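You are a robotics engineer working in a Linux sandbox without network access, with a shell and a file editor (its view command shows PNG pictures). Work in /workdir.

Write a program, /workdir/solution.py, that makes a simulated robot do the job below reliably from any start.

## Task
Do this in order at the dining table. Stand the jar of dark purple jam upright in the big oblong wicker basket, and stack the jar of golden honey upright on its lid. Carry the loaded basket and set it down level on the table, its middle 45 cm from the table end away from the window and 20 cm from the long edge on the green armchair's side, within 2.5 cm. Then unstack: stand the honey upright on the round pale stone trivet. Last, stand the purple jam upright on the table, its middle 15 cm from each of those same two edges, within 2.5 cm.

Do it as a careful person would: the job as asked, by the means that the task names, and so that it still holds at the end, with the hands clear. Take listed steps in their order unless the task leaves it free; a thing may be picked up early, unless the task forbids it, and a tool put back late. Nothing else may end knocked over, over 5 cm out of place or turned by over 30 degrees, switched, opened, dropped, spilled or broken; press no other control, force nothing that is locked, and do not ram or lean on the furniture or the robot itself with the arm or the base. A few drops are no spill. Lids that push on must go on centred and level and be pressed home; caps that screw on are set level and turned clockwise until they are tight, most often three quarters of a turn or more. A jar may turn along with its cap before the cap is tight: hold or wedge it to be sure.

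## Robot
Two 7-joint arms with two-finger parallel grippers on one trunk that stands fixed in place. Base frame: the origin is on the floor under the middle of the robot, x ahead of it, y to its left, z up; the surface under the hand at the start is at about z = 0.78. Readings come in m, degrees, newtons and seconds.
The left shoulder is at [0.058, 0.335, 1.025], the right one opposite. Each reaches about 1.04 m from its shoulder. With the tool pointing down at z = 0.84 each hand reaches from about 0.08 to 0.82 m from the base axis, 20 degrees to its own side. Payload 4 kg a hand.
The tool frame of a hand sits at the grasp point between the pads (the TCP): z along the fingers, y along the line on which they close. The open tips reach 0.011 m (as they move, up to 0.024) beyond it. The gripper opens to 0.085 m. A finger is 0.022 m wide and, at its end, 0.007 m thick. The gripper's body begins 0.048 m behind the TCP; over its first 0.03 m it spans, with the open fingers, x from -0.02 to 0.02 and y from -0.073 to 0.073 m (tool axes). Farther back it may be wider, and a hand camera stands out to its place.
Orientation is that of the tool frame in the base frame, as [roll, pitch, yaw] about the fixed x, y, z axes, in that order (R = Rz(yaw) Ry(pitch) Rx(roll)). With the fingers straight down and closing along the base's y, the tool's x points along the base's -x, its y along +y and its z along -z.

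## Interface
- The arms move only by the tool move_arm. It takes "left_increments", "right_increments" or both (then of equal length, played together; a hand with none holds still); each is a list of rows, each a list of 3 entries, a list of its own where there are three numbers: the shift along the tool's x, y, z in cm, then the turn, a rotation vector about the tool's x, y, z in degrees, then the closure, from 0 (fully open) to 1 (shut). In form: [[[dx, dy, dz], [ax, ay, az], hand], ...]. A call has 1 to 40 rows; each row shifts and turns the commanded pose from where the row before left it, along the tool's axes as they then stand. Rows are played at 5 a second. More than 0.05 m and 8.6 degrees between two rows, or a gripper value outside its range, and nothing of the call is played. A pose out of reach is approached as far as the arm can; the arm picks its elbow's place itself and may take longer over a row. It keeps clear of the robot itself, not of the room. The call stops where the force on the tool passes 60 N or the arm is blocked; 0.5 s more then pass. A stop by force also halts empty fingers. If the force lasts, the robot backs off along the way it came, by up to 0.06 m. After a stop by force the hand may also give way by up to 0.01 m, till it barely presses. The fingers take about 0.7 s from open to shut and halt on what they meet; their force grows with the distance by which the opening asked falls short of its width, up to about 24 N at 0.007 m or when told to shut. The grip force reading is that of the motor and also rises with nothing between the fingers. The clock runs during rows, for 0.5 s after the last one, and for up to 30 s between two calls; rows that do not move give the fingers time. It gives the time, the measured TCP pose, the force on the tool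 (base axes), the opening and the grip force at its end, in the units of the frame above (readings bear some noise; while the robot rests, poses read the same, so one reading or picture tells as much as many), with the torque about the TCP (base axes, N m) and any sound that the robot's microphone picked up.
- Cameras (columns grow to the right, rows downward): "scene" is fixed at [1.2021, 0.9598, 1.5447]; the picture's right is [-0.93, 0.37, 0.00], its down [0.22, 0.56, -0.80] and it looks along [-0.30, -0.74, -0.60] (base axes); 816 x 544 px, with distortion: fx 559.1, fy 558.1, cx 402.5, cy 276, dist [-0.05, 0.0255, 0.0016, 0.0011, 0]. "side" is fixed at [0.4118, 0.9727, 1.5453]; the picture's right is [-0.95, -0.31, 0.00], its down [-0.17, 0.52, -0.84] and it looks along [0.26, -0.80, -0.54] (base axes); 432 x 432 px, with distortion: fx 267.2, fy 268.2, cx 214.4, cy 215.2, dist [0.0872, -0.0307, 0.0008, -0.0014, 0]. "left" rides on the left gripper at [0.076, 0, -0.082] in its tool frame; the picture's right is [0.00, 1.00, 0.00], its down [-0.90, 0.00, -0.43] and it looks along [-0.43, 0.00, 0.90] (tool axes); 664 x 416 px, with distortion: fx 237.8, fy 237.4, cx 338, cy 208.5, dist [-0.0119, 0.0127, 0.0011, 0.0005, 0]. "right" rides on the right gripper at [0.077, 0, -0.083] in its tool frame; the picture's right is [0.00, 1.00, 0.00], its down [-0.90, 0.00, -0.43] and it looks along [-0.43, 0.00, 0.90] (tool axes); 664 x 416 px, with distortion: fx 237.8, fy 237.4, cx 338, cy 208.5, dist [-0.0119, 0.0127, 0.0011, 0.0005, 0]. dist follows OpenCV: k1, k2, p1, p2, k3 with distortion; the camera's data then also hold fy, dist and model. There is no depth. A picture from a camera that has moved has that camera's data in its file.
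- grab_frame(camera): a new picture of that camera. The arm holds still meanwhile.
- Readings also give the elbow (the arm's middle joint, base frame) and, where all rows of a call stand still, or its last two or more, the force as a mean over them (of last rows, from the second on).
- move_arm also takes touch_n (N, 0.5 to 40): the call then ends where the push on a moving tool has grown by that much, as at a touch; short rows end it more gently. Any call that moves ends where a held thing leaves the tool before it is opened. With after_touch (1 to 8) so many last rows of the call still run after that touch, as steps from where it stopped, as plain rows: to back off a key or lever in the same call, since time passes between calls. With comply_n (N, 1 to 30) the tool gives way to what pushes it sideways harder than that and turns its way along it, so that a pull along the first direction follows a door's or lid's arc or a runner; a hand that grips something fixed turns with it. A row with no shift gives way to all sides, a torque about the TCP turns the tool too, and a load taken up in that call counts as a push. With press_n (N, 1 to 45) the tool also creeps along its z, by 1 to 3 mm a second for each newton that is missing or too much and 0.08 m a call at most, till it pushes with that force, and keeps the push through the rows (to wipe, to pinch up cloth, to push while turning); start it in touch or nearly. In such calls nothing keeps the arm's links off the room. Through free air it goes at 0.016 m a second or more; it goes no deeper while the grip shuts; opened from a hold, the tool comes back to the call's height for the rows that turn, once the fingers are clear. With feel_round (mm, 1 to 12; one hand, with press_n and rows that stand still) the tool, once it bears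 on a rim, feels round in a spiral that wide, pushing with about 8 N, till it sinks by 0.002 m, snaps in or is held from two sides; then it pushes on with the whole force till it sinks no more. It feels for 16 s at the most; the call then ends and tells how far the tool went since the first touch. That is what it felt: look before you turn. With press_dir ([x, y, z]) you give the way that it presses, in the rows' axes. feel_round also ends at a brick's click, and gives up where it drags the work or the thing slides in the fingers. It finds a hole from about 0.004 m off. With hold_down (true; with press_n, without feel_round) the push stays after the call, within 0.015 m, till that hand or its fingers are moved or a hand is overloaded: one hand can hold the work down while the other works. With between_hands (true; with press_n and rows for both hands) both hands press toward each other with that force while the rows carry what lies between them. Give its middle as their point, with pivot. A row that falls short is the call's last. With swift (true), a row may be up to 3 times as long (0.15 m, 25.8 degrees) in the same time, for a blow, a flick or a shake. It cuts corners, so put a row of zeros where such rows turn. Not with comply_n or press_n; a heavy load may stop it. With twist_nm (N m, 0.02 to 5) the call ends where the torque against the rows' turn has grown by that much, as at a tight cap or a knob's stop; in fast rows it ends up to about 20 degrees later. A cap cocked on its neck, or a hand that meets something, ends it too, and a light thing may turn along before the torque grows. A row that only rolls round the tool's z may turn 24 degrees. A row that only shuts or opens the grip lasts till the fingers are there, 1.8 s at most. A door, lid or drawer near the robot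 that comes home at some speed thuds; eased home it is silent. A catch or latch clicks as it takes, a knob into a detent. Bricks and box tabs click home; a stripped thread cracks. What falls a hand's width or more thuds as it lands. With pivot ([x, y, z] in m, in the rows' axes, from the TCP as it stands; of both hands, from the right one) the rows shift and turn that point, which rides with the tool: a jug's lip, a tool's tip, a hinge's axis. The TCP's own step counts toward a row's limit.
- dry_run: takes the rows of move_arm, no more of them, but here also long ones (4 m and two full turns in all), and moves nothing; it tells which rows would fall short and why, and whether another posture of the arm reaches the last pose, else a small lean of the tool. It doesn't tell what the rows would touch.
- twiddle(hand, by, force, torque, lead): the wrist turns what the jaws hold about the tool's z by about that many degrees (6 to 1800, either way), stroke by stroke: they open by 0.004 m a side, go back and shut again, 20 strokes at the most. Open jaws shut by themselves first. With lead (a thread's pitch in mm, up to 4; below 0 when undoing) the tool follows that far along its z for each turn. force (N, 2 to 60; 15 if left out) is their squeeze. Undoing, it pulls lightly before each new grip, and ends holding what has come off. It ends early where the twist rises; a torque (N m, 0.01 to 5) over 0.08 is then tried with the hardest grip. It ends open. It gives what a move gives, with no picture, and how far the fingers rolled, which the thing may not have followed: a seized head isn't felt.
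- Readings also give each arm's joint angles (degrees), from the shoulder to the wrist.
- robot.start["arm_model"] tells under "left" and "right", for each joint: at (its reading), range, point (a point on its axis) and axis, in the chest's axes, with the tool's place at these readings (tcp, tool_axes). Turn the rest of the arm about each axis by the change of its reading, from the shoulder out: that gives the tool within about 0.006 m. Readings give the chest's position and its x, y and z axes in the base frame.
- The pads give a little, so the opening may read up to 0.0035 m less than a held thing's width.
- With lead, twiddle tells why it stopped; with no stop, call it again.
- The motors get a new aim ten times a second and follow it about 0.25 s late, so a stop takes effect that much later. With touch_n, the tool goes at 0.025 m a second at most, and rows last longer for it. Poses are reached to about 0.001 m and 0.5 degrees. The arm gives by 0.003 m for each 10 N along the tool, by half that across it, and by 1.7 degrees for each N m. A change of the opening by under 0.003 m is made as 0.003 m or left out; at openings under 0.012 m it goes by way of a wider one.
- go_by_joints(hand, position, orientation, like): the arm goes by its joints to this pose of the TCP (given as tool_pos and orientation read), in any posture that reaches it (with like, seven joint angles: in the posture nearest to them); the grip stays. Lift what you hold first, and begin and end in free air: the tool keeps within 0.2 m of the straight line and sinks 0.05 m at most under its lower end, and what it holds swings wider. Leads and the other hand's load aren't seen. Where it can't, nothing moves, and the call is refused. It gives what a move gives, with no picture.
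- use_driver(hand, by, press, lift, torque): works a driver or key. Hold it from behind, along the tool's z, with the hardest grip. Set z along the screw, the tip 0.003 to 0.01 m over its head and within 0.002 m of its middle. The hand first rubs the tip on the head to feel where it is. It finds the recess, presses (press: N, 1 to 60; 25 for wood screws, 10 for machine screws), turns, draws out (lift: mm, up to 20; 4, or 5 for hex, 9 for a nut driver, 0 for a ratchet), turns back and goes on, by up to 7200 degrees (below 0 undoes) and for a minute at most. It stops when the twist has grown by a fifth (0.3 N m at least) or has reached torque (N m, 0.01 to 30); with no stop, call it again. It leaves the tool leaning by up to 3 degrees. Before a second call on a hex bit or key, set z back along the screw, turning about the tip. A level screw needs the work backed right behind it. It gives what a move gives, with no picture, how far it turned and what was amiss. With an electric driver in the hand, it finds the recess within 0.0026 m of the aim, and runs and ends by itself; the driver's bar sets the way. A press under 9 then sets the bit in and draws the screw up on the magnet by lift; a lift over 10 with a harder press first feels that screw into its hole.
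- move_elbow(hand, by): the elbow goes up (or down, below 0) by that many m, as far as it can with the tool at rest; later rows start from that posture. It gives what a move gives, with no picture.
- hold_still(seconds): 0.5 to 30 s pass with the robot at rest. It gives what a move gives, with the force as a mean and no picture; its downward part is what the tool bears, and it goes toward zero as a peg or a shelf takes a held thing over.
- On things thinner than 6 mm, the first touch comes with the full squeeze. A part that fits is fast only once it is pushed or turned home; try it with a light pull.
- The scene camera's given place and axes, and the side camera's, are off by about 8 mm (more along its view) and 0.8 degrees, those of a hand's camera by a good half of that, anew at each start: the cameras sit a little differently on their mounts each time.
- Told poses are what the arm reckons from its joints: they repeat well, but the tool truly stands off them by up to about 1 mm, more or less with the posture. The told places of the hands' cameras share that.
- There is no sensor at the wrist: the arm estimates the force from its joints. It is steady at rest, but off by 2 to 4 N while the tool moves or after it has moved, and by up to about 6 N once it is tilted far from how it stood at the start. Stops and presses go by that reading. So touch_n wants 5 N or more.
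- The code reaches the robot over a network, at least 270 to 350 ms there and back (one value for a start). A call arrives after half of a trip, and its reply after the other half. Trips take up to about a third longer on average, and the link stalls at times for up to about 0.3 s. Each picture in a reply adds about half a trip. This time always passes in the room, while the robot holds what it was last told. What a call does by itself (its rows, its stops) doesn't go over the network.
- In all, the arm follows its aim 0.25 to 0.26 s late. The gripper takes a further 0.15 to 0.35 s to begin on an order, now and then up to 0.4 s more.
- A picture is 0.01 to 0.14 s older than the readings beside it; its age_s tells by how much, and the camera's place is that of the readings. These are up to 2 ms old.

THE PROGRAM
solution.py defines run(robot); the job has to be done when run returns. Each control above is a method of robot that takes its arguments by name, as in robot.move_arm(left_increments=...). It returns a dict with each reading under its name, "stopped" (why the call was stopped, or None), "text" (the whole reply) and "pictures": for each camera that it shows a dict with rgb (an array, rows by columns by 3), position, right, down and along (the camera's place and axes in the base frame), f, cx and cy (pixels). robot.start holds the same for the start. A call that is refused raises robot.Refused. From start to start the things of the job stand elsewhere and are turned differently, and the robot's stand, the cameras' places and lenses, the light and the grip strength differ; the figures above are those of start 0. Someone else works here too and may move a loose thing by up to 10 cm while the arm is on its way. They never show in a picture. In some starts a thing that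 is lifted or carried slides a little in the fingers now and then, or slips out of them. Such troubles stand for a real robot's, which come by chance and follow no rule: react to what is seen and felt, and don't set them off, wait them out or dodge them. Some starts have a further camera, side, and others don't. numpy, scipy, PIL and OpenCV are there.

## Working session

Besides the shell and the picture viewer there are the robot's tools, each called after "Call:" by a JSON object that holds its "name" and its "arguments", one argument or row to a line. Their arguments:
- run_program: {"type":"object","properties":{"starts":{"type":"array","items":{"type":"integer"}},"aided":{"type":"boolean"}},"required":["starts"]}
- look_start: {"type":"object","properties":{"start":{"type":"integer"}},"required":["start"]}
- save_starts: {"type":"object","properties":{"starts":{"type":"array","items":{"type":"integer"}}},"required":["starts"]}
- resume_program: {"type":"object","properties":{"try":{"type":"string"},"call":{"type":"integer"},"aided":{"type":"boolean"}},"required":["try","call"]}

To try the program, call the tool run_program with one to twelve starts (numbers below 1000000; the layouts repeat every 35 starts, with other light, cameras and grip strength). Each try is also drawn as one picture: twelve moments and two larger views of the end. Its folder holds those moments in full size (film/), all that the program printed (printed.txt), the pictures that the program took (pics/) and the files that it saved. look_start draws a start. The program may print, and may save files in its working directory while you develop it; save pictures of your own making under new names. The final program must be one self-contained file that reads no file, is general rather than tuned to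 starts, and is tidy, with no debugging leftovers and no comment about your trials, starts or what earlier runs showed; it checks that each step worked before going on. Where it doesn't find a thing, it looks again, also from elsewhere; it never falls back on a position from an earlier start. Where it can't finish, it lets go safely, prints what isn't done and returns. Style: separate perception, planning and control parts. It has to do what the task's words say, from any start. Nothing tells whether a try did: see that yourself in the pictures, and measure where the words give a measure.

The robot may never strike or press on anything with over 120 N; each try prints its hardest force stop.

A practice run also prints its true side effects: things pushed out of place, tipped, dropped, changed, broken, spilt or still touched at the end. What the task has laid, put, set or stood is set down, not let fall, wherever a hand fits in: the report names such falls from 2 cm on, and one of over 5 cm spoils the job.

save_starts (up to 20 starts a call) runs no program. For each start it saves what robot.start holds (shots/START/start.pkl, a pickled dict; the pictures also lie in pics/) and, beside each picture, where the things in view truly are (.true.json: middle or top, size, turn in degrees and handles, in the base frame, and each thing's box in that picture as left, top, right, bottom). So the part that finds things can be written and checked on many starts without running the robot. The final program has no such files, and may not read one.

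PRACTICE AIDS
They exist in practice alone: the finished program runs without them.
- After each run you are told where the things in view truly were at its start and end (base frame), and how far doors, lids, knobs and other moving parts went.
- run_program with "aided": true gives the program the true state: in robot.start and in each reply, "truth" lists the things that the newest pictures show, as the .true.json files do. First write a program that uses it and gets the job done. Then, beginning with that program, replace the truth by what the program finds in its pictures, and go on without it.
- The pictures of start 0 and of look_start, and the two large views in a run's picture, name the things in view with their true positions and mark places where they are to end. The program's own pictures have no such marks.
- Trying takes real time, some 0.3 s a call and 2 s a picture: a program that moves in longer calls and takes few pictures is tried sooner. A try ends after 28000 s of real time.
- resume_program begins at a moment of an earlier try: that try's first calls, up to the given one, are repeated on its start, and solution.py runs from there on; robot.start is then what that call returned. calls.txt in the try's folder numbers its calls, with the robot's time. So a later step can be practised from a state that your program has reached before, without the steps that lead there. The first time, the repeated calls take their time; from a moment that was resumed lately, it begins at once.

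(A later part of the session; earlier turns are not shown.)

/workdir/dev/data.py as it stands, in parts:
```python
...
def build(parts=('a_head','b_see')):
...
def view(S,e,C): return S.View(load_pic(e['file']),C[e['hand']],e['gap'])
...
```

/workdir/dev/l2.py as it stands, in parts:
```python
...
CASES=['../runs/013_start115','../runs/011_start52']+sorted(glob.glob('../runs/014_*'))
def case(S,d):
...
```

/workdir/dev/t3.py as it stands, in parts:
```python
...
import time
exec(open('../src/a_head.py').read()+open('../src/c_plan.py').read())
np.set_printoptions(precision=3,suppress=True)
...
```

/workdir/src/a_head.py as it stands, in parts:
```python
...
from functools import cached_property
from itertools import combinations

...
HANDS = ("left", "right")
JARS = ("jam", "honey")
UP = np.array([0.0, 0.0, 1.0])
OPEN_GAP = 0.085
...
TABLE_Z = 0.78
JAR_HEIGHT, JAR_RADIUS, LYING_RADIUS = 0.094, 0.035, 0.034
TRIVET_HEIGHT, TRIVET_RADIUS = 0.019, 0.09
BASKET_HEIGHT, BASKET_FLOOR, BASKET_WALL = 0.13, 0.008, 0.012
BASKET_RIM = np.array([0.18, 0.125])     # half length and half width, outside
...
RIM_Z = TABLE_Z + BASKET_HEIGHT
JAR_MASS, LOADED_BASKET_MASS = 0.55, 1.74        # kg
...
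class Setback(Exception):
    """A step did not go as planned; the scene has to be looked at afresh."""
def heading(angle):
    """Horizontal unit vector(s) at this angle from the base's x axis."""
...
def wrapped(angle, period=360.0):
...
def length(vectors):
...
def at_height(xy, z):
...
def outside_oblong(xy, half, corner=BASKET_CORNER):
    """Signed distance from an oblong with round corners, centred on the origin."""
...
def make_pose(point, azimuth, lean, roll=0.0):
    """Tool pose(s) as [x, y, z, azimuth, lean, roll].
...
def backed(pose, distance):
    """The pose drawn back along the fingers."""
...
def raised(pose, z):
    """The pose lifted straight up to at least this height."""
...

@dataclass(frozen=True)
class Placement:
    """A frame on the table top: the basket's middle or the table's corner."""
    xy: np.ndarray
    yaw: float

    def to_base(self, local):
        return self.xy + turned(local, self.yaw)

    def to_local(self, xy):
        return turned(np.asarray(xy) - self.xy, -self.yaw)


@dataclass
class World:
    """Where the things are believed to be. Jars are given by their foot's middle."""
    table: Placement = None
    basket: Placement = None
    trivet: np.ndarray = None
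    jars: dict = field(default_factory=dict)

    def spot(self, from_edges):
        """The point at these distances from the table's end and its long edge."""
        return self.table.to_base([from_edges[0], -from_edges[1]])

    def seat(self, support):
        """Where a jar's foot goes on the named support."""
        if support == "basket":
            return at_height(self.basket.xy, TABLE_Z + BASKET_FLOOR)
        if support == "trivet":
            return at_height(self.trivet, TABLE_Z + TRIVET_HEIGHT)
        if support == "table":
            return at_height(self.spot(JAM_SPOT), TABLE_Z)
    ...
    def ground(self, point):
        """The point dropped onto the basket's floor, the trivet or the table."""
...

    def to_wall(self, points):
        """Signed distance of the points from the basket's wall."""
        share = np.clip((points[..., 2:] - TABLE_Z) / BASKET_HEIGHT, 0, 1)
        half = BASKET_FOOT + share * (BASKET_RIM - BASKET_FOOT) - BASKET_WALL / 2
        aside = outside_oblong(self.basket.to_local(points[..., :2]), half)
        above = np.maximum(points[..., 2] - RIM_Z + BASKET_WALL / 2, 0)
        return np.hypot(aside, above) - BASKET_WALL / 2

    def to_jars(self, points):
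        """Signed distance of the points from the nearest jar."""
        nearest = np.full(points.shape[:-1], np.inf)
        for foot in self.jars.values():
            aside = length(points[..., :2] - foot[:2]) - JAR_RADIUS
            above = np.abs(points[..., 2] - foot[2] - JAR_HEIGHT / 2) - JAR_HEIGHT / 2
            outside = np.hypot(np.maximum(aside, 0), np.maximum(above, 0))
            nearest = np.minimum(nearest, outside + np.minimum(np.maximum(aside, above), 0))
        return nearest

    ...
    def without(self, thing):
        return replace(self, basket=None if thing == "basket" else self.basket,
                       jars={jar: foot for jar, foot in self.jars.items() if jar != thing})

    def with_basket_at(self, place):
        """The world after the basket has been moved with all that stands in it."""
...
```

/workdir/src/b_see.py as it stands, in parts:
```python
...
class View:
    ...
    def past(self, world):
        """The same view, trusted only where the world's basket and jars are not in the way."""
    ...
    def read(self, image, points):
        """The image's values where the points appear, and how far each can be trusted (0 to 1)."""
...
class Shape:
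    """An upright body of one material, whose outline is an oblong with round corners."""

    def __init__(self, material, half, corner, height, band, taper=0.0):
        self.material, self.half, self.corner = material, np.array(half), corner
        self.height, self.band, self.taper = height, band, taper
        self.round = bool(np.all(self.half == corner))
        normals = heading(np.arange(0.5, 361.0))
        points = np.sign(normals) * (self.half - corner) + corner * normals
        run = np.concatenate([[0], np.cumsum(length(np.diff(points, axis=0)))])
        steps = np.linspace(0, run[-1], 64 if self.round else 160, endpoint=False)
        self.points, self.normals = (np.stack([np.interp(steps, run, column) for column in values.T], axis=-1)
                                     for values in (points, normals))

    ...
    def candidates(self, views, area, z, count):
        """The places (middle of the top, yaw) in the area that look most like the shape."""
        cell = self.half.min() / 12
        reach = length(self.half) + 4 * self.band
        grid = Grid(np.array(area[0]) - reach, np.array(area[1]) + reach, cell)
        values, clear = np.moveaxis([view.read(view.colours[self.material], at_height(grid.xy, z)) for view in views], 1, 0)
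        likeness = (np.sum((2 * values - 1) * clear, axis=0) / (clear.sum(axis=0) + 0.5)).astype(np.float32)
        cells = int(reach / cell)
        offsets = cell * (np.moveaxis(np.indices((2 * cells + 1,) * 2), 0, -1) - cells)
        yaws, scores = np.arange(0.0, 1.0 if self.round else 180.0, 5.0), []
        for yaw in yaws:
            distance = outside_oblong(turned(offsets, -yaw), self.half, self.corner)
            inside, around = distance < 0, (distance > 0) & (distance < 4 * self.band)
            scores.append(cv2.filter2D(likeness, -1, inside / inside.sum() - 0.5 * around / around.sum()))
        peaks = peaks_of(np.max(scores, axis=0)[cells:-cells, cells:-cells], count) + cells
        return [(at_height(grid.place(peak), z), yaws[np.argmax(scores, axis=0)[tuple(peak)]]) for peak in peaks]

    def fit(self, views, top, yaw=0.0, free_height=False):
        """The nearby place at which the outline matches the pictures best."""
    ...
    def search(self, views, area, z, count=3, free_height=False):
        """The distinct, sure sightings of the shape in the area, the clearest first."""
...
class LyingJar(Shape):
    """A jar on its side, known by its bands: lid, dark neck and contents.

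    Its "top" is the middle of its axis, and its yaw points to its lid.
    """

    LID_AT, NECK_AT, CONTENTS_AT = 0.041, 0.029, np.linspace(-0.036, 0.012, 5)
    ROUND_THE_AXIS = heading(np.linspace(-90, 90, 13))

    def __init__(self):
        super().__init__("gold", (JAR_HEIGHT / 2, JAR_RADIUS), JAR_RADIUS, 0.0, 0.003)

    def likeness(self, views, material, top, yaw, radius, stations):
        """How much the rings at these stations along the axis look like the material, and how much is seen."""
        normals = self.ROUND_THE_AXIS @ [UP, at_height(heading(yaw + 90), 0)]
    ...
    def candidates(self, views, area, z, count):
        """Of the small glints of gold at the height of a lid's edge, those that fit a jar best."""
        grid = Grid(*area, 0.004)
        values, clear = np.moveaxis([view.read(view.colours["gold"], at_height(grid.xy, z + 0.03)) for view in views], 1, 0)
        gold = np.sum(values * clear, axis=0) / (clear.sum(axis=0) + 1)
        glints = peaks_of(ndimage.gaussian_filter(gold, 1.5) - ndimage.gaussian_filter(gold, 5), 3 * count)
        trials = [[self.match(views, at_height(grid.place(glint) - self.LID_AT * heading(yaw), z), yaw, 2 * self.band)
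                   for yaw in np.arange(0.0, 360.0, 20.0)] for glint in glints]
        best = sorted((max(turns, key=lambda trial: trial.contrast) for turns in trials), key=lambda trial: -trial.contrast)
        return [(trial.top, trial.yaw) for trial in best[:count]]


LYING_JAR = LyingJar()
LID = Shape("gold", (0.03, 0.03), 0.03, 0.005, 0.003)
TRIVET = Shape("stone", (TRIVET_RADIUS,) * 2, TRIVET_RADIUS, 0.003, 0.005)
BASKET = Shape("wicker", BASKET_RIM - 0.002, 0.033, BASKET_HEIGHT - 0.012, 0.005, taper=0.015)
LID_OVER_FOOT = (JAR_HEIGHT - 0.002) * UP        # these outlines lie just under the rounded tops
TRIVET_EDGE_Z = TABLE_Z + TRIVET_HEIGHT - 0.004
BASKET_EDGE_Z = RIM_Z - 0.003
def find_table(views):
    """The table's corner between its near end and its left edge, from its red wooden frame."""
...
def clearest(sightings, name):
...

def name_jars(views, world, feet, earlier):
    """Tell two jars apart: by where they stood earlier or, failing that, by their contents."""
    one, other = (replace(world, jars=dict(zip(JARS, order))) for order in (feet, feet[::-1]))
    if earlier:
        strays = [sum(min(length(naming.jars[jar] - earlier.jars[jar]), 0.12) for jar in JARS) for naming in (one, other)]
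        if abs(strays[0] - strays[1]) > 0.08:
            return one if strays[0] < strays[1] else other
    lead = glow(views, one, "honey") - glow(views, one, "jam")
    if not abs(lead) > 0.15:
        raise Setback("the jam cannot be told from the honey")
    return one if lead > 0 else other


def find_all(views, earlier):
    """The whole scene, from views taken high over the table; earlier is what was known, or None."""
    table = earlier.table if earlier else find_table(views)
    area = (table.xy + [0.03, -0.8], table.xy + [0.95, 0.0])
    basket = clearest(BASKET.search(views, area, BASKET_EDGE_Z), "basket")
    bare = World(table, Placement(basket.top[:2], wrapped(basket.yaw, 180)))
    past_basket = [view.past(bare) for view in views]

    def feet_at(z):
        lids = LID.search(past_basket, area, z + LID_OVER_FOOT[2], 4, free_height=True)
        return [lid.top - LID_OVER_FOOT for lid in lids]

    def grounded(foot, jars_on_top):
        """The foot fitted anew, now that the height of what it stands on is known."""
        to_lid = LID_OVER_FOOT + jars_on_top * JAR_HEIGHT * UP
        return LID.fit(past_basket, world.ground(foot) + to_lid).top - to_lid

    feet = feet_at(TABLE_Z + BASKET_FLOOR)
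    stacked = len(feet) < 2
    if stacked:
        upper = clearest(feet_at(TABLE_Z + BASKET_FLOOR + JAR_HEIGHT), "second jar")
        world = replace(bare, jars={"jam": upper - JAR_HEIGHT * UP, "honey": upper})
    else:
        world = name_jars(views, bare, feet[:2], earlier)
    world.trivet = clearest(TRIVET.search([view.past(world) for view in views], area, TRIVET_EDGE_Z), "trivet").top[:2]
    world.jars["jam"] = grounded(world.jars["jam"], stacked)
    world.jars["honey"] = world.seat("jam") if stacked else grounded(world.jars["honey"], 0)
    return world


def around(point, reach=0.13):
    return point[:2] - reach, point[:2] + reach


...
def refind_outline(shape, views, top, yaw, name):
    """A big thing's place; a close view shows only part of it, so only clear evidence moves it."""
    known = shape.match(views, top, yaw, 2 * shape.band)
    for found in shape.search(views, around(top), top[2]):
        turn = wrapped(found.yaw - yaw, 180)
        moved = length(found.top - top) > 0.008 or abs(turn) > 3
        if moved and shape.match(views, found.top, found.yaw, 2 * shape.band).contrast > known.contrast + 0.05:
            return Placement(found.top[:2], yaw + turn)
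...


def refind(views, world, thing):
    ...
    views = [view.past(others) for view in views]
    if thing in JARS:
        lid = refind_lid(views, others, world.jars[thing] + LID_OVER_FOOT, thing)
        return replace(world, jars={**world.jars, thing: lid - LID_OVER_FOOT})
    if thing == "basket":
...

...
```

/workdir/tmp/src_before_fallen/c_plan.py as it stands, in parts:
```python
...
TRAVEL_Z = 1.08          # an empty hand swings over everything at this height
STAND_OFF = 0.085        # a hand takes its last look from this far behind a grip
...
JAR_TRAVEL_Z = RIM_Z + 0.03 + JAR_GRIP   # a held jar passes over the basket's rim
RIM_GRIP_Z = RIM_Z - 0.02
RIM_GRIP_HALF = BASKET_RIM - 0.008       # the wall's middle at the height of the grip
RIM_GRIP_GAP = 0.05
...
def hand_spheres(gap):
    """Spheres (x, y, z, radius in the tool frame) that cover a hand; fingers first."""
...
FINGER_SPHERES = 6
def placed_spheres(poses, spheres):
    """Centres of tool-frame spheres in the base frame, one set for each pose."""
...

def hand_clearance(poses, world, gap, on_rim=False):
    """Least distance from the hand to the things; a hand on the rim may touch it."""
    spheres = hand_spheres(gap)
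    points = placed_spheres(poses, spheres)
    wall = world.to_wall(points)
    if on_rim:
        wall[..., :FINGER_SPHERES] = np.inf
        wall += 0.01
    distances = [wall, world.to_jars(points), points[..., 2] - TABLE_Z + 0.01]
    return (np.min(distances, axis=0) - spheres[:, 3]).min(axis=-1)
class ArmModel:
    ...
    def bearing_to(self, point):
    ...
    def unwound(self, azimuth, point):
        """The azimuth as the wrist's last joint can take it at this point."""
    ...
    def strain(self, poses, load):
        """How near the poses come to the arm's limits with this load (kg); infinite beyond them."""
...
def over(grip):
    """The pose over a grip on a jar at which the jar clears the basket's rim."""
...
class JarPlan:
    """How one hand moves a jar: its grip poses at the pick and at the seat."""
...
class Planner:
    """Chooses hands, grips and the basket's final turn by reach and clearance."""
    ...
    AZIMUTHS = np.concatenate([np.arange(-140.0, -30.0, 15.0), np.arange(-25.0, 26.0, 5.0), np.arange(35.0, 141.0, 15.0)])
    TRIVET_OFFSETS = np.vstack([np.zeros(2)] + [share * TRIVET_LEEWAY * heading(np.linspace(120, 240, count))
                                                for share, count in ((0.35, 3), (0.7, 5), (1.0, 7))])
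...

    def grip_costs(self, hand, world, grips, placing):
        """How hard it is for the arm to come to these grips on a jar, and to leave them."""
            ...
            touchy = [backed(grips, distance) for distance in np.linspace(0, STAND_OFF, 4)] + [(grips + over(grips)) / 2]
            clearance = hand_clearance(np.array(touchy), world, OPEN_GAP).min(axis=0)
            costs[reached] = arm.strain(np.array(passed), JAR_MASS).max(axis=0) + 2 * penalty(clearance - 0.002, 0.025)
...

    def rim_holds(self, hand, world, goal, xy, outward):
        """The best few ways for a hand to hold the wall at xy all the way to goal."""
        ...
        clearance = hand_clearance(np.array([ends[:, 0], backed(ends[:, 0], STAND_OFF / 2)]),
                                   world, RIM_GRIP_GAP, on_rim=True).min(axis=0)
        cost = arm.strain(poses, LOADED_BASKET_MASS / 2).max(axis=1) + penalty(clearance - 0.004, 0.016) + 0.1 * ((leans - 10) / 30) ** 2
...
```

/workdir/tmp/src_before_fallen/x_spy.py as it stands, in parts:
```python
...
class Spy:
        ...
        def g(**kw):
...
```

```bash
cd /workdir; python - <<'E'
def sub(s,a,b):
    assert s.count(a)==1,(s.count(a),a); return s.replace(a,b)
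p='src/a_head.py'; s=open(p).read()
s=sub(s,'"""A frame on the table top: the basket\'s middle or the table\'s corner."""','"""A frame on the table top: the table\'s corner, or the middle of the basket or of a fallen jar."""')
s=sub(s,'''    """Where the things are believed to be. Jars are given by their foot's middle."""''','''    """Where the things are believed to be.

    A jar that stands is given by its foot's middle; one that has fallen over by
    a placement that points to its lid.
    """''')
s=sub(s,'''    jars: dict = field(default_factory=dict)
''','''    jars: dict = field(default_factory=dict)
    fallen: dict = field(default_factory=dict)
''')
s=sub(s,'''    def to_wall(self''','''    def middle_of_fallen(self, jar):
        return self.ground(self.fallen[jar].xy) + LYING_RADIUS * UP

    def to_wall(self''')
s=sub(s,'''        nearest = np.full(points.shape[:-1], np.inf)
        for foot in self.jars.values():
            aside = length(points[..., :2] - foot[:2]) - JAR_RADIUS
            above = np.abs(points[..., 2] - foot[2] - JAR_HEIGHT / 2) - JAR_HEIGHT / 2
            outside = np.hypot(np.maximum(aside, 0), np.maximum(above, 0))
            nearest = np.minimum(nearest, outside + np.minimum(np.maximum(aside, above), 0))
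''','''        axes = [(foot + JAR_HEIGHT / 2 * UP, UP) for foot in self.jars.values()]
        axes += [(self.middle_of_fallen(jar), at_height(heading(place.yaw), 0)) for jar, place in self.fallen.items()]
        nearest = np.full(points.shape[:-1], np.inf)
        for middle, axis in axes:
            along = (points - middle) @ axis
            aside = length(points - middle - along[..., None] * axis) - JAR_RADIUS
            beyond = np.abs(along) - JAR_HEIGHT / 2
            outside = np.hypot(np.maximum(aside, 0), np.maximum(beyond, 0))
            nearest = np.minimum(nearest, outside + np.minimum(np.maximum(aside, beyond), 0))
''')
s=sub(s,'''        return replace(self, basket=None if thing == "basket" else self.basket,
                       jars={jar: foot for jar, foot in self.jars.items() if jar != thing})
''','''        return replace(self, basket=None if thing == "basket" else self.basket,
                       jars={jar: foot for jar, foot in self.jars.items() if jar != thing},
                       fallen={jar: place for jar, place in self.fallen.items() if jar != thing})
''')
open(p,'w').write(s)

p='src/b_see.py'; s=open(p).read()
s=sub(s,'''        strays = [sum(min(length(naming.jars[jar] - earlier.jars[jar]), 0.12) for jar in JARS) for naming in (one, other)]
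''','''        strays = [sum(min(length(naming.jars[jar] - foot), 0.12) for jar, foot in earlier.jars.items())
                  for naming in (one, other)]
''')
a=s.index('def find_all('); b=s.index('def around(')
s=s[:a]+'''def find_fallen(views, world):
    """The world with the jars that lie on their sides; the one that may still stand gets the other name."""
    views, fallen = [view.past(world) for view in views], {}
    area = (world.table.xy + [0.03, -0.8], world.table.xy + [0.85, 0.0])
    sightings = LYING_JAR.search(views, area, TABLE_Z + BASKET_FLOOR + LYING_RADIUS, free_height=True)
    for rough in sightings[:len(JARS) - len(world.jars)]:
        lying = LYING_JAR.fit(views, world.ground(rough.top) + LYING_RADIUS * UP, rough.yaw)
        contents = LYING_JAR.contents(views, lying.top, lying.yaw)
        fallen[max(contents, key=contents.get)] = Placement(lying.top[:2], lying.yaw)
    standing = [jar for jar in JARS if jar not in fallen]
    if len(standing) > len(world.jars):
        raise Setback("a jar is not in sight")
    return replace(world, jars=dict(zip(standing, world.jars.values())), fallen=fallen)


def find_all(views, earlier):
    """The whole scene, from views taken high over the table; earlier is what was known, or None."""
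    table = earlier.table if earlier else find_table(views)
    area = (table.xy + [0.03, -0.8], table.xy + [0.95, 0.0])
    basket = clearest(BASKET.search(views, area, BASKET_EDGE_Z), "basket")
    bare = World(table, Placement(basket.top[:2], wrapped(basket.yaw, 180)))
    past_basket = [view.past(bare) for view in views]

    def feet_at(z):
        lids = LID.search(past_basket, area, z + LID_OVER_FOOT[2], 4, free_height=True)
        return [lid.top - LID_OVER_FOOT for lid in lids]

    def grounded(foot, jars_on_top):
        """The foot fitted anew, now that the height of what it stands on is known."""
        to_lid = LID_OVER_FOOT + jars_on_top * JAR_HEIGHT * UP
        return LID.fit(past_basket, world.ground(foot) + to_lid).top - to_lid

    feet = feet_at(TABLE_Z + BASKET_FLOOR)[:2]
    stacked = feet_at(TABLE_Z + BASKET_FLOOR + JAR_HEIGHT) if len(feet) < 2 else []
    if stacked:
        feet = [stacked[0] - JAR_HEIGHT * UP, stacked[0]]
    world = replace(bare, jars=dict(zip(JARS, feet)))
    world.trivet = clearest(TRIVET.search([view.past(world) for view in views], area, TRIVET_EDGE_Z), "trivet").top[:2]
    if stacked:
        world.jars["jam"] = grounded(feet[0], 1)
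        world.jars["honey"] = world.seat("jam")
        return world
    world.jars = {jar: grounded(foot, 0) for jar, foot in world.jars.items()}
    return name_jars(views, world, earlier) if len(feet) == 2 else find_fallen(views, world)


'''+s[b:]
s=sub(s,'''def name_jars(views, world, feet, earlier):
    """Tell two jars apart: by where they stood earlier or, failing that, by their contents."""
''','''def name_jars(views, world, earlier):
    """Tell the two standing jars apart: by where they stood earlier or, failing that, by their contents."""
    feet = list(world.jars.values())
''')
s=sub(s,'''    """A big thing's place; a close view shows only part of it, so only clear evidence moves it."""''','''    """A shape's place; a close view shows only part of it, so only clear evidence moves it."""''')
s=sub(s,"turn = wrapped(found.yaw - yaw, 180)","turn = wrapped(found.yaw - yaw, shape.PERIOD)")
s=sub(s,'''whose outline is an oblong with round corners."""

''','''whose outline is an oblong with round corners."""

    PERIOD = 180.0       # the turn after which it looks the same

''')
s=sub(s,'''    LID_AT, NECK_AT,''','''    PERIOD = 360.0
    LID_AT, NECK_AT,''')
s=s.replace("1.0 if self.round else 180.0","1.0 if self.round else self.PERIOD").replace("np.arange(0.0, 360.0, 20.0)","np.arange(0.0, self.PERIOD, 20.0)")
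s=sub(s,'''    if thing in JARS:
        lid =''','''    if thing in world.fallen:
        place = refind_outline(LYING_JAR, views, world.middle_of_fallen(thing), world.fallen[thing].yaw, thing)
        return replace(world, fallen={**world.fallen, thing: place})
    if thing in JARS:
        lid =''')
open(p,'w').write(s)

p='src/c_plan.py'; s=open(p).read()
a=s.index('@dataclass\nclass RimHold'); b=s.index('@dataclass\nclass CarryPlan')
s=s[:a]+'''@dataclass
class Hold:
    """A hand's hold on the basket's wall or on a fallen jar, in that thing's own frame."""
    xy: np.ndarray
    azimuth: float
    lean: float
    roll: float
    z: float = RIM_GRIP_Z

    def pose(self, place, lift=0.0):
        return make_pose(at_height(place.to_base(self.xy), self.z + lift), place.yaw + self.azimuth, self.lean, self.roll)


@dataclass
class RightingPlan:
    """How one hand takes a fallen jar to a free spot, to stand it there or to lay it handier."""
    cost: float
    jar: str
    hand: str
    hold: Hold
    place: np.ndarray
    open_gap, held_gaps = JarPlan.open_gap, JarPlan.held_gaps

    def grips(self, world):
        return {self.hand: backed(self.hold.pose(world.fallen[self.jar]), LYING_GRIP_SHY)}

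    def routes(self, world):
        pick = self.grips(world)[self.hand]
        return {self.hand: [pick, *np.linspace(over(pick), over(self.place), 5), self.place]}


'''+s[b:]
s=s.replace('RimHold','Hold')
s=sub(s,'''RIM_GRIP_Z = RIM_Z - 0.02
''','''RIGHTING_GRIP = 0.014    # a jar that is to be stood up is gripped this far from its middle, toward the lid
LYING_GRIP_SHY = 0.005   # the fingers stop this short of a lying jar's axis, to stay off the ground
RIM_GRIP_Z = RIM_Z - 0.02
''')
s=sub(s,'''    def rim_holds(self''','''    def free_spots(self, world):
        """The few spots at the near end of the table with the most room around them."""
        spots = np.array([world.spot((along, across)) for along in np.linspace(0.15, 0.45, 5)
                          for across in np.linspace(0.15, 0.5, 6)])
        room = np.min([outside_oblong(world.basket.to_local(spots), BASKET_RIM),
                       length(spots - world.trivet) - TRIVET_RADIUS,
                       world.to_jars(at_height(spots, TABLE_Z + JAR_HEIGHT / 2))], axis=0)
        return spots[np.argsort(-room)[:8]][np.sort(-room)[:8] < -0.07]

    def lying_holds(self, hand, world, jar):
        """Holds across a fallen jar; each with the lean and the height at which it sets the jar down, and its cost.

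        A hand that slants in from the lid's side can turn the jar upright; any other lays it down again.
        """
        place, z = world.fallen[jar], world.middle_of_fallen(jar)[2]
        for to_lid, lean in product((1, -1), self.LYING_LEANS):
            azimuth = self.arms[hand].unwound(place.yaw + 90 - 90 * to_lid, place.xy) - place.yaw
            if -45 <= lean + 90 * to_lid <= 60:
                along, end = RIGHTING_GRIP, (lean + 90 * to_lid, JAR_HEIGHT / 2 + RIGHTING_GRIP, 0.0)
            else:
                along, end = 0.0, (lean, LYING_RADIUS, 4.0)
            for roll in self.LYING_ROLLS:
                yield Hold(np.array([along, 0.0]), azimuth, lean, roll, z), end

    def plan_righting(self, world, jar):
        """The easiest way to get the fallen jar back on its foot, or a step nearer to that; or None."""
        others, plans = world.without(jar), []
        spots = self.free_spots(others)
        for hand in HANDS if len(spots) else ():
            holds, ends = zip(*self.lying_holds(hand, world, jar))
            picks = backed(np.array([hold.pose(world.fallen[jar]) for hold in holds]), LYING_GRIP_SHY)
            costs = self.grip_costs(hand, others, picks, False) + 0.3 * (picks[:, 5] / 20) ** 2
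            azimuths = self.arms[hand].bearing_to(spots)[:, None] + self.AZIMUTHS
            for lean, height, extra in set(ends):
                best = min((k for k, end in enumerate(ends) if end == (lean, height, extra)), key=lambda k: costs[k])
                places = backed(make_pose(at_height(spots[:, None], TABLE_Z + height), azimuths, lean), LYING_GRIP_SHY).reshape(-1, 6)
                place_costs = self.grip_costs(hand, others, places, False) + 0.1 * ((places[:, 3] - picks[best, 3]) / 90) ** 2
                plans.append(RightingPlan(costs[best] + place_costs.min() + extra, jar, hand, holds[best], places[place_costs.argmin()]))
        return min((plan for plan in plans if np.isfinite(plan.cost)), key=lambda plan: plan.cost, default=None)

    def rim_holds(self''')
s=sub(s,'''    TRIVET_OFFSETS =''','''    LYING_LEANS, LYING_ROLLS = np.arange(-37.5, 61.0, 7.5), np.arange(-20.0, 21.0, 5.0)
    TRIVET_OFFSETS =''')
open(p,'w').write(s)
p='src/a_head.py'; s=open(p).read()
s=sub(s,'from itertools import combinations','from itertools import combinations, product'); open(p,'w').write(s)
E
cd dev; cat t4.py | head -30; cat > l5.py <<'E'
from l2 import *
import time
S=build(('a_head','b_see','c_plan')); globals().update({k:v for k,v in S.__dict__.items() if k[0]!='_'})
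H=pickle.load(open('../tmp/lyaw.pkl','rb'))
start=pickle.load(open(sorted(glob.glob('../shots/*/start.pkl'))[0],'rb')); P=Planner(start); Ws=[]
for d in CASES:
    V,w,name,t=case(S,d); w.fallen={name:Placement(t[:2],H[d])}; t0=time.time(); Ws.append((d,w,name))
    p=P.plan_righting(w,name)
    print(d[-3:],name,t[:2],wrapped(H[d]),'local',w.basket.to_local(t[:2]),wrapped(H[d]-w.basket.yaw),p and (round(p.cost,2),p.hand,p.grips(w)[p.hand],p.place),round(time.time()-t0,1))
pickle.dump([(d,w.table.xy,w.basket.xy,w.basket.yaw,w.trivet,w.jars,n,w.fallen[n].xy,w.fallen[n].yaw) for d,w,n in Ws],open('../tmp/lw.pkl','wb'))
E
python l5.py
```

```text
from util import *
import time,sys
from data import build
S=build(('a_head','c_plan')); globals().update({k:v for k,v in S.__dict__.items() if k[0]!='_'})
np.set_printoptions(precision=3,suppress=True)
def mom(P,h,pose,load):
    a=P.arms[h]; e,w=a.elbow_and_wrist(pose); return length(2.03*(e-a.shoulder)[:2]+1.98*(w-a.shoulder)[:2]+(1.06+load)*(pose[:3]-a.shoulder)[:2])
def f(p): return 'None' if p is None else f'{p.hand[0]} {p.cost:.2f} l{p.pick[4]:.0f} az{p.pick[3]:.0f}>{p.place[3]:.0f}'
for n in range(25):
    s=load_start(n); t=truth(n); P=Planner(s)
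    w=World(Placement(t['corner'],0.),Placement(t['wicker basket'][:2],0.),t['round trivet'][:2],{'jam':at_height(t['jar of plum jam'][:2],.78),'honey':at_height(t['jar of honey'][:2],.78)})
    t0=time.time()
    a=P.plan_jar(w,'jam','basket'); w.jars['jam']=w.seat('basket')
    b=P.plan_jar(w,'honey','jam'); w.jars['honey']=w.seat('jam')
    c=P.plan_carry(w)
    if c is None: print(n,f(a),'|',f(b),'| NO CARRY',len(P.basket_goals(w))); continue
    mc=max(mom(P,h,p,.87) for h,r in c.routes(w).items() for p in r)
    w=w.with_basket_at(c.goal)
    d=P.plan_jar(w,'honey','trivet'); w.jars['honey']=w.seat('trivet')
    e=P.plan_jar(w,'jam','table')
    print(n,f(a),'|',f(b),'| carry %.2f yaw %.0f sh %.3f room %.3f m%.2f'%(c.cost,c.goal.yaw,length(c.goal.xy-w.spot(BASKET_SPOT)),room_to_trivet(c.goal,w.trivet),mc),c.holds['left'].xy,'|',f(d),'off %.3f m%.2f cl%.3f'%(length(d.place[:2]-w.trivet),mom(P,d.hand,d.place,.55),hand_clearance(np.array([backed(d.place,x) for x in (0,.02,.04,.06,.085)]),w.without('honey'),OPEN_GAP).min()),'|',f(e),'%.1fs'%(time.time()-t0),flush=True)
115 jam [0.418 0.174] 150.0 local [ 0.0974 -0.1795] -89.0 (np.float64(0.1), 'right', array([  0.4029,   0.1819,   0.8179, 150.    , -37.5   , -10.    ]), array([  0.3318,  -0.0036,   0.844 , 116.3464,  52.5   ,   0.    ])) 0.3
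t52 honey [0.736 0.104] -43.0 local [-0.0999  0.0493] 138.0 (np.float64(5.16), 'left', array([  0.7349,   0.1056,   0.8266, -43.    ,  22.5   ,  -5.    ]), array([  0.5536,  -0.1387,   0.8186, -43.6971,  22.5   ,   0.    ])) 0.3
116 honey [ 0.705 -0.001] -52.0 local [0.0362 0.1693] 91.0 (np.float64(5.05), 'right', array([  0.7045,  -0.003 ,   0.8185, -52.    , -15.    ,  20.    ]), array([  0.3308,   0.069 ,   0.8188, -53.4906, -15.    ,   0.    ])) 0.3
117 jam [0.405 0.233] 143.0 local [ 0.1082 -0.21  ] -82.0 (np.float64(0.6), 'right', array([  0.3909,   0.2417,   0.8181, 143.    , -30.    , -20.    ]), array([  0.3323,   0.0663,   0.8435, 121.5094,  60.    ,   0.    ])) 0.3
118 honey [ 0.721 -0.086] -174.0 local [-0.087  0.249] 6.0 (np.float64(0.01), 'left', array([ 0.7028, -0.0879,  0.8165,  6.    , 60.    ,  0.    ]), array([  0.3321,  -0.1386,   0.8453,  34.7981, -30.    ,   0.    ])) 0.3
119 honey [1.144 0.13 ] -180.0 local [-0.0291  0.4616] -89.0 None 0.3
120 jam [0.34  0.285] 102.0 local [ 0.291 -0.077] -78.0 (np.float64(0.17), 'left', array([  0.3373,   0.3013,   0.8183, 102.    , -30.    ,  10.    ]), array([ 0.6262, -0.0921,  0.8435, 28.3955, 60.    ,  0.    ])) 0.3
121 honey [ 0.788 -0.047] 4.0 local [-0.032   0.2586] 154.0 (np.float64(4.0), 'right', array([ 0.7855, -0.0472,  0.8183,  4.    , 30.    ,  0.    ]), array([ 0.3275,  0.0697,  0.8183,  6.5094, 30.    ,  0.    ])) 0.3
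122 jam [0.761 0.282] -21.0 local [-0.271 -0.393] 159.0 (np.float64(4.01), 'left', array([  0.7592,   0.2827,   0.8186, -21.    ,  22.5   ,   0.    ]), array([ 0.5531,  0.1399,  0.8186,  3.5933, 22.5   ,  0.    ])) 0.3
123 jam [0.68  0.245] 63.0 local [-0.0594 -0.058 ] -162.0 None 0.4
124 honey [0.863 0.166] -9.0 local [-0.0351  0.2365] 88.0 None 0.3
125 honey [0.836 0.056] -20.0 local [-0.0071  0.1751] 92.0 None 0.3
126 honey [0.799 0.064] -24.0 local [0.0288 0.2036] 88.0 None 0.3
127 jam [0.52 0.16] -48.0 local [ 0.1138 -0.0431] 87.0 None 0.3
```

```bash
cd /workdir/dev; cat > l6.py <<'E'
from data import *
S=build(('a_head','b_see','c_plan')); globals().update({k:v for k,v in S.__dict__.items() if k[0]!='_'})
np.set_printoptions(precision=2,suppress=True,linewidth=220)
start=pickle.load(open(sorted(glob.glob('../shots/*/start.pkl'))[0],'rb')); P=Planner(start)
W={d[-3:]:(World(Placement(c,0.),Placement(b,by),t,j,{n:Placement(xy,y)}),n) for d,c,b,by,t,j,n,xy,y in pickle.load(open('../tmp/lw.pkl','rb'))}
if __name__=='__main__':
  for k in sys.argv[1:]:
    w,n=W[k]; o=w.without(n); print(k,P.free_spots(o).tolist().__len__())
    for hand in HANDS:
        holds,ends=zip(*P.lying_holds(hand,w,n)); g=backed(np.array([h.pose(w.fallen[n]) for h in holds]),LYING_GRIP_SHY); a=P.arms[hand]
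        near=backed(g,STAND_OFF); st=np.array([a.strain(x,JAR_MASS) for x in(g,near,raised(near,TRAVEL_Z),over(g))]).T
        cl=hand_clearance(np.array([backed(g,x) for x in np.linspace(0,STAND_OFF,4)]+[(g+over(g))/2]),o,OPEN_GAP).T
        idx=[i for i in range(len(g)) if np.isfinite(st[i,0])]; idx.sort(key=lambda i:(np.isinf(st[i]).sum(),-cl[i].min()))
        for i in idx[:5]: print('  ',hand,g[i],st[i],cl[i]*1000)
E
python l6.py 124 125 126 123 127
```

```text
124 8
   left [ 0.86  0.17  0.84 -9.   30.   -5.  ] [0.11 0.   0.2  0.46] [-6.63  5.14 28.7  43.96 68.62]
   left [ 0.86  0.17  0.84 -9.   30.    0.  ] [0.13 0.   0.23 0.5 ] [-6.7   5.47 29.23 45.58 68.87]
   left [  0.86   0.17   0.84  -9.    30.   -10.  ] [0.1  0.   0.17 0.42] [-6.85  4.03 27.15 39.64 67.77]
   left [ 0.86  0.17  0.84 -9.   30.    5.  ] [0.17 0.   0.27 0.55] [-7.08  4.99 28.77 41.16 68.51]
   left [  0.86   0.17   0.84  -9.    30.   -15.  ] [0.11 0.   0.16 0.39] [-7.29  2.14 24.62 35.01 66.33]
125 8
   left [  0.83   0.06   0.84 -20.    30.     5.  ] [0.27 0.   0.3  0.65] [-18.75 -13.34  -4.43  -3.2   38.62]
   left [  0.83   0.06   0.84 -20.    30.    10.  ] [0.3  0.   0.31 0.66] [-18.91 -13.45  -4.96  -5.64  36.66]
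   left [  0.83   0.06   0.84 -20.    30.     0.  ] [0.25 0.   0.3  0.65] [-19.77 -13.59  -4.33  -4.75  38.04]
   left [  0.83   0.06   0.84 -20.    30.    15.  ] [0.36 0.   0.33 0.68] [-20.8  -12.54  -8.96  -9.26  34.95]
   left [  0.83   0.06   0.84 -20.    30.    -5.  ] [0.26 0.   0.31 0.66] [-21.16 -17.08  -7.66  -4.96  35.69]
   right [  0.83   0.06   0.84 -20.    52.5   20.  ] [1.23 0.   0.   0.25] [-23.2  -20.88 -14.1  -12.17   9.61]
   right [  0.83   0.06   0.84 -20.    52.5   15.  ] [1.9  0.   0.   0.87] [-23.46 -19.43 -14.24 -11.44  14.96]
   right [  0.83   0.06   0.84 -20.    52.5   10.  ] [2.82 0.   0.1  2.03] [-23.69 -18.32 -14.44 -10.74  20.16]
   right [  0.83   0.06   0.84 -20.    37.5   20.  ] [1.86 0.   0.07 1.47] [-26.51 -21.09 -12.75 -14.17  23.55]
   right [  0.83   0.06   0.84 160.   -37.5  -20.  ] [2.04 0.14 0.21 1.65] [-26.51 -26.23 -12.75 -14.17  23.55]
126 8
   left [  0.8    0.06   0.84 -24.    22.5    0.  ] [0.   0.   0.86 0.85] [-8.38 18.53 29.01 32.95 65.48]
   left [  0.8    0.07   0.84 -24.    22.5   -5.  ] [0.   0.   0.97 0.93] [-8.72 18.01 28.24 34.12 67.06]
   left [  0.8    0.06   0.84 -24.    22.5    5.  ] [0.   0.   0.77 0.77] [-8.76 18.14 25.06 30.58 63.86]
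   left [  0.8    0.06   0.84 -24.    22.5   10.  ] [0.   0.   0.71 0.71] [-9.86 16.85 20.8  28.32 60.88]
   left [  0.8    0.06   0.84 -24.    22.5   15.  ] [0.   0.   0.66 0.64] [-11.68  14.01  16.51  26.43  56.63]
   right [  0.8    0.06   0.84 156.   -30.   -20.  ] [0.7  0.09 0.27 0.79] [-11.58  -4.28  -3.03   7.07  36.99]
   right [  0.8    0.06   0.84 -24.    30.    20.  ] [0.58 0.   0.18 0.68] [-19.51  -4.28  -3.03   7.07  44.56]
   right [  0.8    0.06   0.84 -24.    37.5   15.  ] [0.91 0.   0.29 0.96] [-23.98 -15.94 -14.46  -4.09  41.01]
   right [  0.8    0.06   0.84 156.   -37.5  -15.  ] [0.98 0.04 0.33 1.03] [-23.98 -15.94 -14.46  -4.09  28.48]
   right [  0.8    0.06   0.84 156.   -37.5  -20.  ] [0.38 0.05 0.05 0.2 ] [-25.97 -19.38 -17.65  -8.23  28.02]
123 8
   left [ 0.68  0.24  0.82 63.   52.5  15.  ] [0.   0.   1.31 0.01] [-7.89  5.22 18.34 30.5  12.4 ]
   left [ 0.68  0.24  0.82 63.   60.   15.  ] [0.   0.   0.77 0.  ] [-7.91  4.55  2.31  5.91 12.52]
   left [ 0.68  0.24  0.83 63.   45.   10.  ] [0.   0.   0.76 0.  ] [-9.26  2.52 14.29 26.07  8.56]
   left [ 0.68  0.24  0.82 63.   52.5  10.  ] [0.   0.   0.44 0.  ] [-9.26  2.5  14.25 26.01  8.67]
   left [ 0.68  0.24  0.83 63.   37.5  10.  ] [0.  0.  1.4 0. ] [-9.26  2.33 13.93 25.53  8.45]
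   right [ 0.68  0.24  0.83 63.   45.   20.  ] [1.24 0.   0.08 0.75] [-6.19  8.69 23.57 35.13 16.23]
   right [ 0.68  0.24  0.82 63.   52.5  20.  ] [0.31 0.   0.   0.  ] [-6.2   8.22 22.65 32.56 16.34]
   right [ 0.68  0.24  0.82 63.   60.   20.  ] [0.02 0.   0.   0.  ] [-6.23  2.3   0.57  5.98 16.46]
   right [ 0.68  0.24  0.83 63.   45.   15.  ] [0.82 0.   0.   0.31] [-7.88  5.47 18.83 32.18 12.28]
   right [ 0.68  0.24  0.82 63.   52.5  15.  ] [0.15 0.   0.   0.  ] [-7.89  5.22 18.34 30.5  12.4 ]
127 8
   left [  0.52   0.16   0.83 -48.     7.5  -20.  ] [0. 0. 0. 0.] [-9.24  3.59 16.42 30.52 14.22]
   left [  0.52   0.16   0.83 -48.     0.   -20.  ] [0.   0.   0.25 0.  ] [-9.25  3.5  16.25 30.41 14.2 ]
   left [  0.52   0.16   0.83 132.   -15.    20.  ] [0.42 0.32 0.32 0.42] [-9.25  3.45 16.15 29.47 14.25]
   left [  0.52   0.16   0.83 132.   -22.5   20.  ] [0.35 0.23 0.23 0.35] [-9.26  2.49  8.35 12.15 14.29]
   left [  0.52   0.16   0.83 -48.     7.5  -15.  ] [0. 0. 0. 0.] [-11.02  -0.44  10.15  22.07  10.12]
   right [  0.52   0.16   0.83 -48.    -7.5   10.  ] [0.   0.   0.21 0.  ] [-18.04 -16.6  -15.52 -13.65  -3.96]
   right [  0.52   0.16   0.83 132.     7.5  -10.  ] [0.   0.   0.21 0.  ] [-18.04 -16.6  -15.52 -13.65  -3.96]
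   right [  0.52   0.16   0.83 -48.     0.    10.  ] [0.   0.   0.29 0.01] [-18.43 -16.71 -15.89 -14.2   -3.96]
   right [  0.52   0.16   0.83 132.     0.   -10.  ] [0.   0.   0.29 0.01] [-18.43 -16.71 -15.89 -14.2   -3.96]
   right [  0.52   0.16   0.83 -48.   -15.    10.  ] [0.   0.   0.19 0.  ] [-18.52 -16.76 -15.23 -13.21  -3.95]
```

```bash
cd /workdir; python - <<'E'
def sub(s,a,b):
    assert s.count(a)==1,(s.count(a),a); return s.replace(a,b)
p='src/c_plan.py'; s=open(p).read()
a=s.index('    def free_spots('); b=s.index('    def rim_holds(')
s=s[:a]+'''    def free_spots(self, world):
        """The spots at the near end of the table that have the most room around them."""
        spots = np.array([world.spot(place) for place in product(np.linspace(0.15, 0.45, 5), np.linspace(0.15, 0.5, 6))])
        room = np.min([outside_oblong(world.basket.to_local(spots), BASKET_RIM),
                       length(spots - world.trivet) - TRIVET_RADIUS,
                       world.to_jars(at_height(spots, TABLE_Z + JAR_HEIGHT / 2))], axis=0)
        return spots[room >= min(0.14, room.max())]

    def plan_righting_by(self, world, jar, hand, azimuth, lean, along):
        """The plan for a grip across the fallen jar, this far from its middle toward its lid.

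        A hand that slants in over the lid can turn the jar upright; any other lays it down again.
        """
        arm, others, lying = self.arms[hand], world.without(jar), world.fallen[jar]
        holds = Hold(np.array([along, 0.0]), arm.unwound(lying.yaw + azimuth, lying.xy) - lying.yaw,
                     lean, self.LYING_ROLLS, world.middle_of_fallen(jar)[2])
        picks = backed(holds.pose(lying), LYING_GRIP_SHY)
        pick_costs = self.grip_costs(hand, others, picks, finger_leeway=0.016) + 0.3 * (holds.roll / 20) ** 2

        upright_lean = lean + 90 * heading(azimuth)[0]
        stands = along > 0 and -45 <= upright_lean <= 60
        lean, height = (upright_lean, JAR_HEIGHT / 2 + along) if stands else (lean, LYING_RADIUS)
        spots = at_height(self.free_spots(others), TABLE_Z + height)[:, None]
        places = backed(make_pose(spots, arm.bearing_to(spots) + self.AZIMUTHS, lean), LYING_GRIP_SHY).reshape(-1, 6)
        place_costs = self.grip_costs(hand, others, places) + 0.1 * length((places - picks[0])[:, :4] / [0.3, 0.3, 1, 90]) ** 2

        cost = pick_costs.min() + place_costs.min() + (along / 0.025) ** 2 + (0 if stands else 4)
        return RightingPlan(cost, jar, hand, replace(holds, roll=holds.roll[pick_costs.argmin()]), places[place_costs.argmin()])

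    def plan_righting(self, world, jar):
        """The easiest way to get the fallen jar back on its foot, or a step nearer to that; or None."""
        ways = product(HANDS, (0.0, 180.0), self.LYING_LEANS, (0.0, 0.014, 0.022))
        plan = min((self.plan_righting_by(world, jar, *way) for way in ways), key=lambda plan: plan.cost)
        return plan if np.isfinite(plan.cost) else None

'''+s[b:]
s=sub(s,'''RIGHTING_GRIP = 0.014    # a jar that is to be stood up is gripped this far from its middle, toward the lid
''','')
s=sub(s,'''def hand_clearance(poses, world, gap, on_rim=False):
    """Least distance from the hand to the things; a hand on the rim may touch it."""
    spheres = hand_spheres(gap)
    points = placed_spheres(poses, spheres)
    wall = world.to_wall(points)
    if on_rim:
        wall[..., :FINGER_SPHERES] = np.inf
        wall += 0.01
''','''def hand_clearance(poses, world, gap, finger_leeway=0.0):
    """Least distance from the hand to the things; with leeway, the fingers may brush or hold the basket's wall."""
    spheres = hand_spheres(gap)
    points = placed_spheres(poses, spheres)
    wall = world.to_wall(points)
    wall[..., :FINGER_SPHERES] += finger_leeway
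    wall[..., FINGER_SPHERES:] += min(finger_leeway, 0.01)
''')
s=sub(s,'on_rim=True','finger_leeway=np.inf')
s=sub(s,'def grip_costs(self, hand, world, grips, placing):','def grip_costs(self, hand, world, grips, placing=False, finger_leeway=0.0):')
s=sub(s,'hand_clearance(np.array(touchy), world, OPEN_GAP)','hand_clearance(np.array(touchy), world, OPEN_GAP, finger_leeway)')
open(p,'w').write(s)
E
cd dev; cat > l7.py <<'E'
from l6 import *
import time
for k,(w,n) in W.items():
    t0=time.time(); p=P.plan_righting(w,n); out=''
    if p and p.place[2]<0.83:
        yaw=p.place[3]-p.hold.azimuth; w2=replace(w,fallen={n:Placement(p.place[:2]-p.hold.xy[0]*heading(yaw),yaw)}); q=P.plan_righting(w2,n)
        out=q and f'THEN {q.cost:.2f} {q.hand} {q.grips(w2)[q.hand]} {q.place}'
    print(k,n,p and f'{p.cost:.2f} {p.hand} al{p.hold.xy[0]} {p.grips(w)[p.hand]} {p.place}',out,round(time.time()-t0,1),flush=True)
E
python l7.py
```

```text
115 jam 0.45 right al0.014 [  0.4    0.18   0.82 150.   -30.    -5.  ] [ 0.33  0.21  0.84 88.81 60.    0.  ]  1.4
t52 honey 4.65 left al0.0 [  0.73   0.1    0.83 -43.    15.     5.  ] [  0.55  -0.14   0.82 -43.7   15.     0.  ] THEN 0.61 right [  0.57  -0.15   0.82 -43.7  -30.    15.  ] [  0.55  -0.14   0.84 -28.4   60.     0.  ] 2.9
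116 honey 5.01 right al0.0 [  0.7   -0.     0.82 -52.    -7.5   20.  ] [  0.41  -0.14   0.82 -50.36  -7.5    0.  ] THEN 0.36 right [  0.42  -0.15   0.82 -50.36 -37.5    5.  ] [  0.4   -0.14   0.84 -35.36  52.5    0.  ] 2.3
117 jam 1.00 right al0.014 [  0.39   0.24   0.82 143.   -30.   -20.  ] [  0.33  -0.     0.84 101.35  60.     0.  ]  1.4
118 honey 0.41 left al0.014 [ 0.7  -0.09  0.82  6.   60.    0.  ] [  0.48  -0.14   0.85  61.62 -30.     0.  ]  1.5
119 honey None  1.6
120 jam 0.63 left al0.014 [  0.34   0.3    0.82 102.   -37.5   10.  ] [ 0.33 -0.02  0.84 12.46 52.5   0.  ]  1.5
121 honey 4.18 left al0.0 [ 0.78 -0.05  0.82  4.   45.    0.  ] [ 0.4  -0.14  0.82 -3.85 45.    0.  ] THEN 1.31 right [  0.42  -0.14   0.82  -3.85 -30.    15.  ] [ 0.33 -0.    0.84  1.35 60.    0.  ] 2.2
122 jam 4.07 left al0.0 [  0.76   0.28   0.82 -21.    22.5    0.  ] [ 0.55  0.21  0.82 10.9  22.5   0.  ] THEN 4.00 left [ 0.55  0.21  0.82 10.9  15.    0.  ] [ 0.55  0.21  0.82 10.9  15.    0.  ] 2.0
123 jam 5.48 right al0.0 [ 0.68  0.24  0.82 63.   60.   15.  ] [ 0.45 -0.07  0.82 84.01 60.    0.  ] THEN 0.73 left [  0.46  -0.06   0.82 -95.99  45.    15.  ] [   0.45   -0.07    0.84 -155.56  -45.      0.  ] 2.7
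124 honey 6.39 left al0.014 [  0.87   0.16   0.84  -9.    30.   -10.  ] [ 0.4  -0.14  0.82 -3.85 30.    0.  ] THEN 1.14 right [  0.4   -0.14   0.82  -3.85 -30.    15.  ] [ 0.33 -0.    0.84  1.35 60.    0.  ] 3.3
125 honey None  1.1
126 honey None  1.2
127 jam 5.66 left al0.0 [  0.52   0.16   0.83 -48.     7.5  -20.  ] [  0.4   -0.02   0.82 -50.65   7.5    0.  ] THEN 0.32 right [  0.42  -0.03   0.82 -50.65 -37.5    0.  ] [  0.4   -0.02   0.84 -22.43  52.5    0.  ] 2.6
```

```bash
cd /workdir/dev; cat > l8.py <<'E'
from l6 import *
for k in sys.argv[1:]:
    w,n=W[k]; o=w.without(n); L=w.fallen[n]; print(k,len(P.free_spots(o)))
    for lean in(15,22.5,30,37.5):
      for along in(0,.022):
        g=backed(Hold(np.array([along,0]),0,lean,0,w.middle_of_fallen(n)[2]).pose(L),0.005); sp=hand_spheres(OPEN_GAP); pts=placed_spheres(g,sp); d=o.to_wall(pts)-sp[:,3]; a=P.arms['left']; near=backed(g,STAND_OFF)
        print('  ',lean,along,np.array([a.strain(x,JAR_MASS) for x in(g,near,raised(near,TRAVEL_Z),over(g))]),[(sp[i].tolist(),round(d[i]*1000)) for i in np.argsort(d)[:2]])
E
python l8.py 125 126
```

```text
125 5
   15 0 [inf inf inf inf] [([0.0, 0.0, -0.11, 0.04], 2), ([0.0, -0.03, -0.085, 0.026], 4)]
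   15 0.022 [inf inf inf inf] [([-0.04, 0.0, -0.115, 0.027], 3), ([0.0, 0.0, -0.11, 0.04], 17)]
   22.5 0 [2.54 0.13  inf  inf] [([0.0, 0.0, -0.11, 0.04], -9), ([0.0, -0.03, -0.085, 0.026], -8)]
   22.5 0.022 [ inf 1.49  inf  inf] [([-0.04, 0.0, -0.115, 0.027], -8), ([0.0, 0.0, -0.11, 0.04], 3)]
   30 0 [0.25 0.   0.3  0.65] [([0.0, -0.03, -0.085, 0.026], -20), ([0.0, 0.03, -0.085, 0.026], -18)]
   30 0.022 [1.93 0.   0.97  inf] [([-0.04, 0.0, -0.115, 0.027], -12), ([0.0, 0.0, -0.11, 0.04], -11)]
   37.5 0 [0.01 0.01 0.   0.  ] [([0.0, -0.03, -0.085, 0.026], -31), ([0.0, 0.03, -0.085, 0.026], -29)]
   37.5 0.022 [0.32 0.   0.   0.13] [([0.0, 0.0, -0.11, 0.04], -24), ([0.0, -0.03, -0.085, 0.026], -9)]
126 5
   15 0 [1.59 0.52  inf  inf] [([-0.04, 0.0, -0.115, 0.027], 5), ([0.0, 0.0, -0.11, 0.04], 22)]
   15 0.022 [inf inf inf inf] [([-0.04, 0.0, -0.115, 0.027], 18), ([0.0, 0.0, -0.11, 0.04], 41)]
   22.5 0 [0.   0.   0.86 0.85] [([-0.04, 0.0, -0.115, 0.027], -8), ([0.0, 0.0, -0.11, 0.04], 8)]
   22.5 0.022 [0.81 0.    inf  inf] [([-0.04, 0.0, -0.115, 0.027], 1), ([0.0, 0.0, -0.11, 0.04], 26)]
   30 0 [0. 0. 0. 0.] [([-0.04, 0.0, -0.115, 0.027], -17), ([0.0, 0.0, -0.11, 0.04], -7)]
   30 0.022 [0.   0.   0.07 0.22] [([-0.04, 0.0, -0.115, 0.027], -15), ([0.0, 0.0, -0.11, 0.04], 11)]
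   37.5 0 [0.05 0.04 0.   0.  ] [([0.0, 0.0, -0.11, 0.04], -21), ([-0.04, 0.0, -0.115, 0.027], -14)]
   37.5 0.022 [0.03 0.03 0.   0.  ] [([-0.04, 0.0, -0.115, 0.027], -30), ([0.0, 0.0, -0.11, 0.04], -4)]
```

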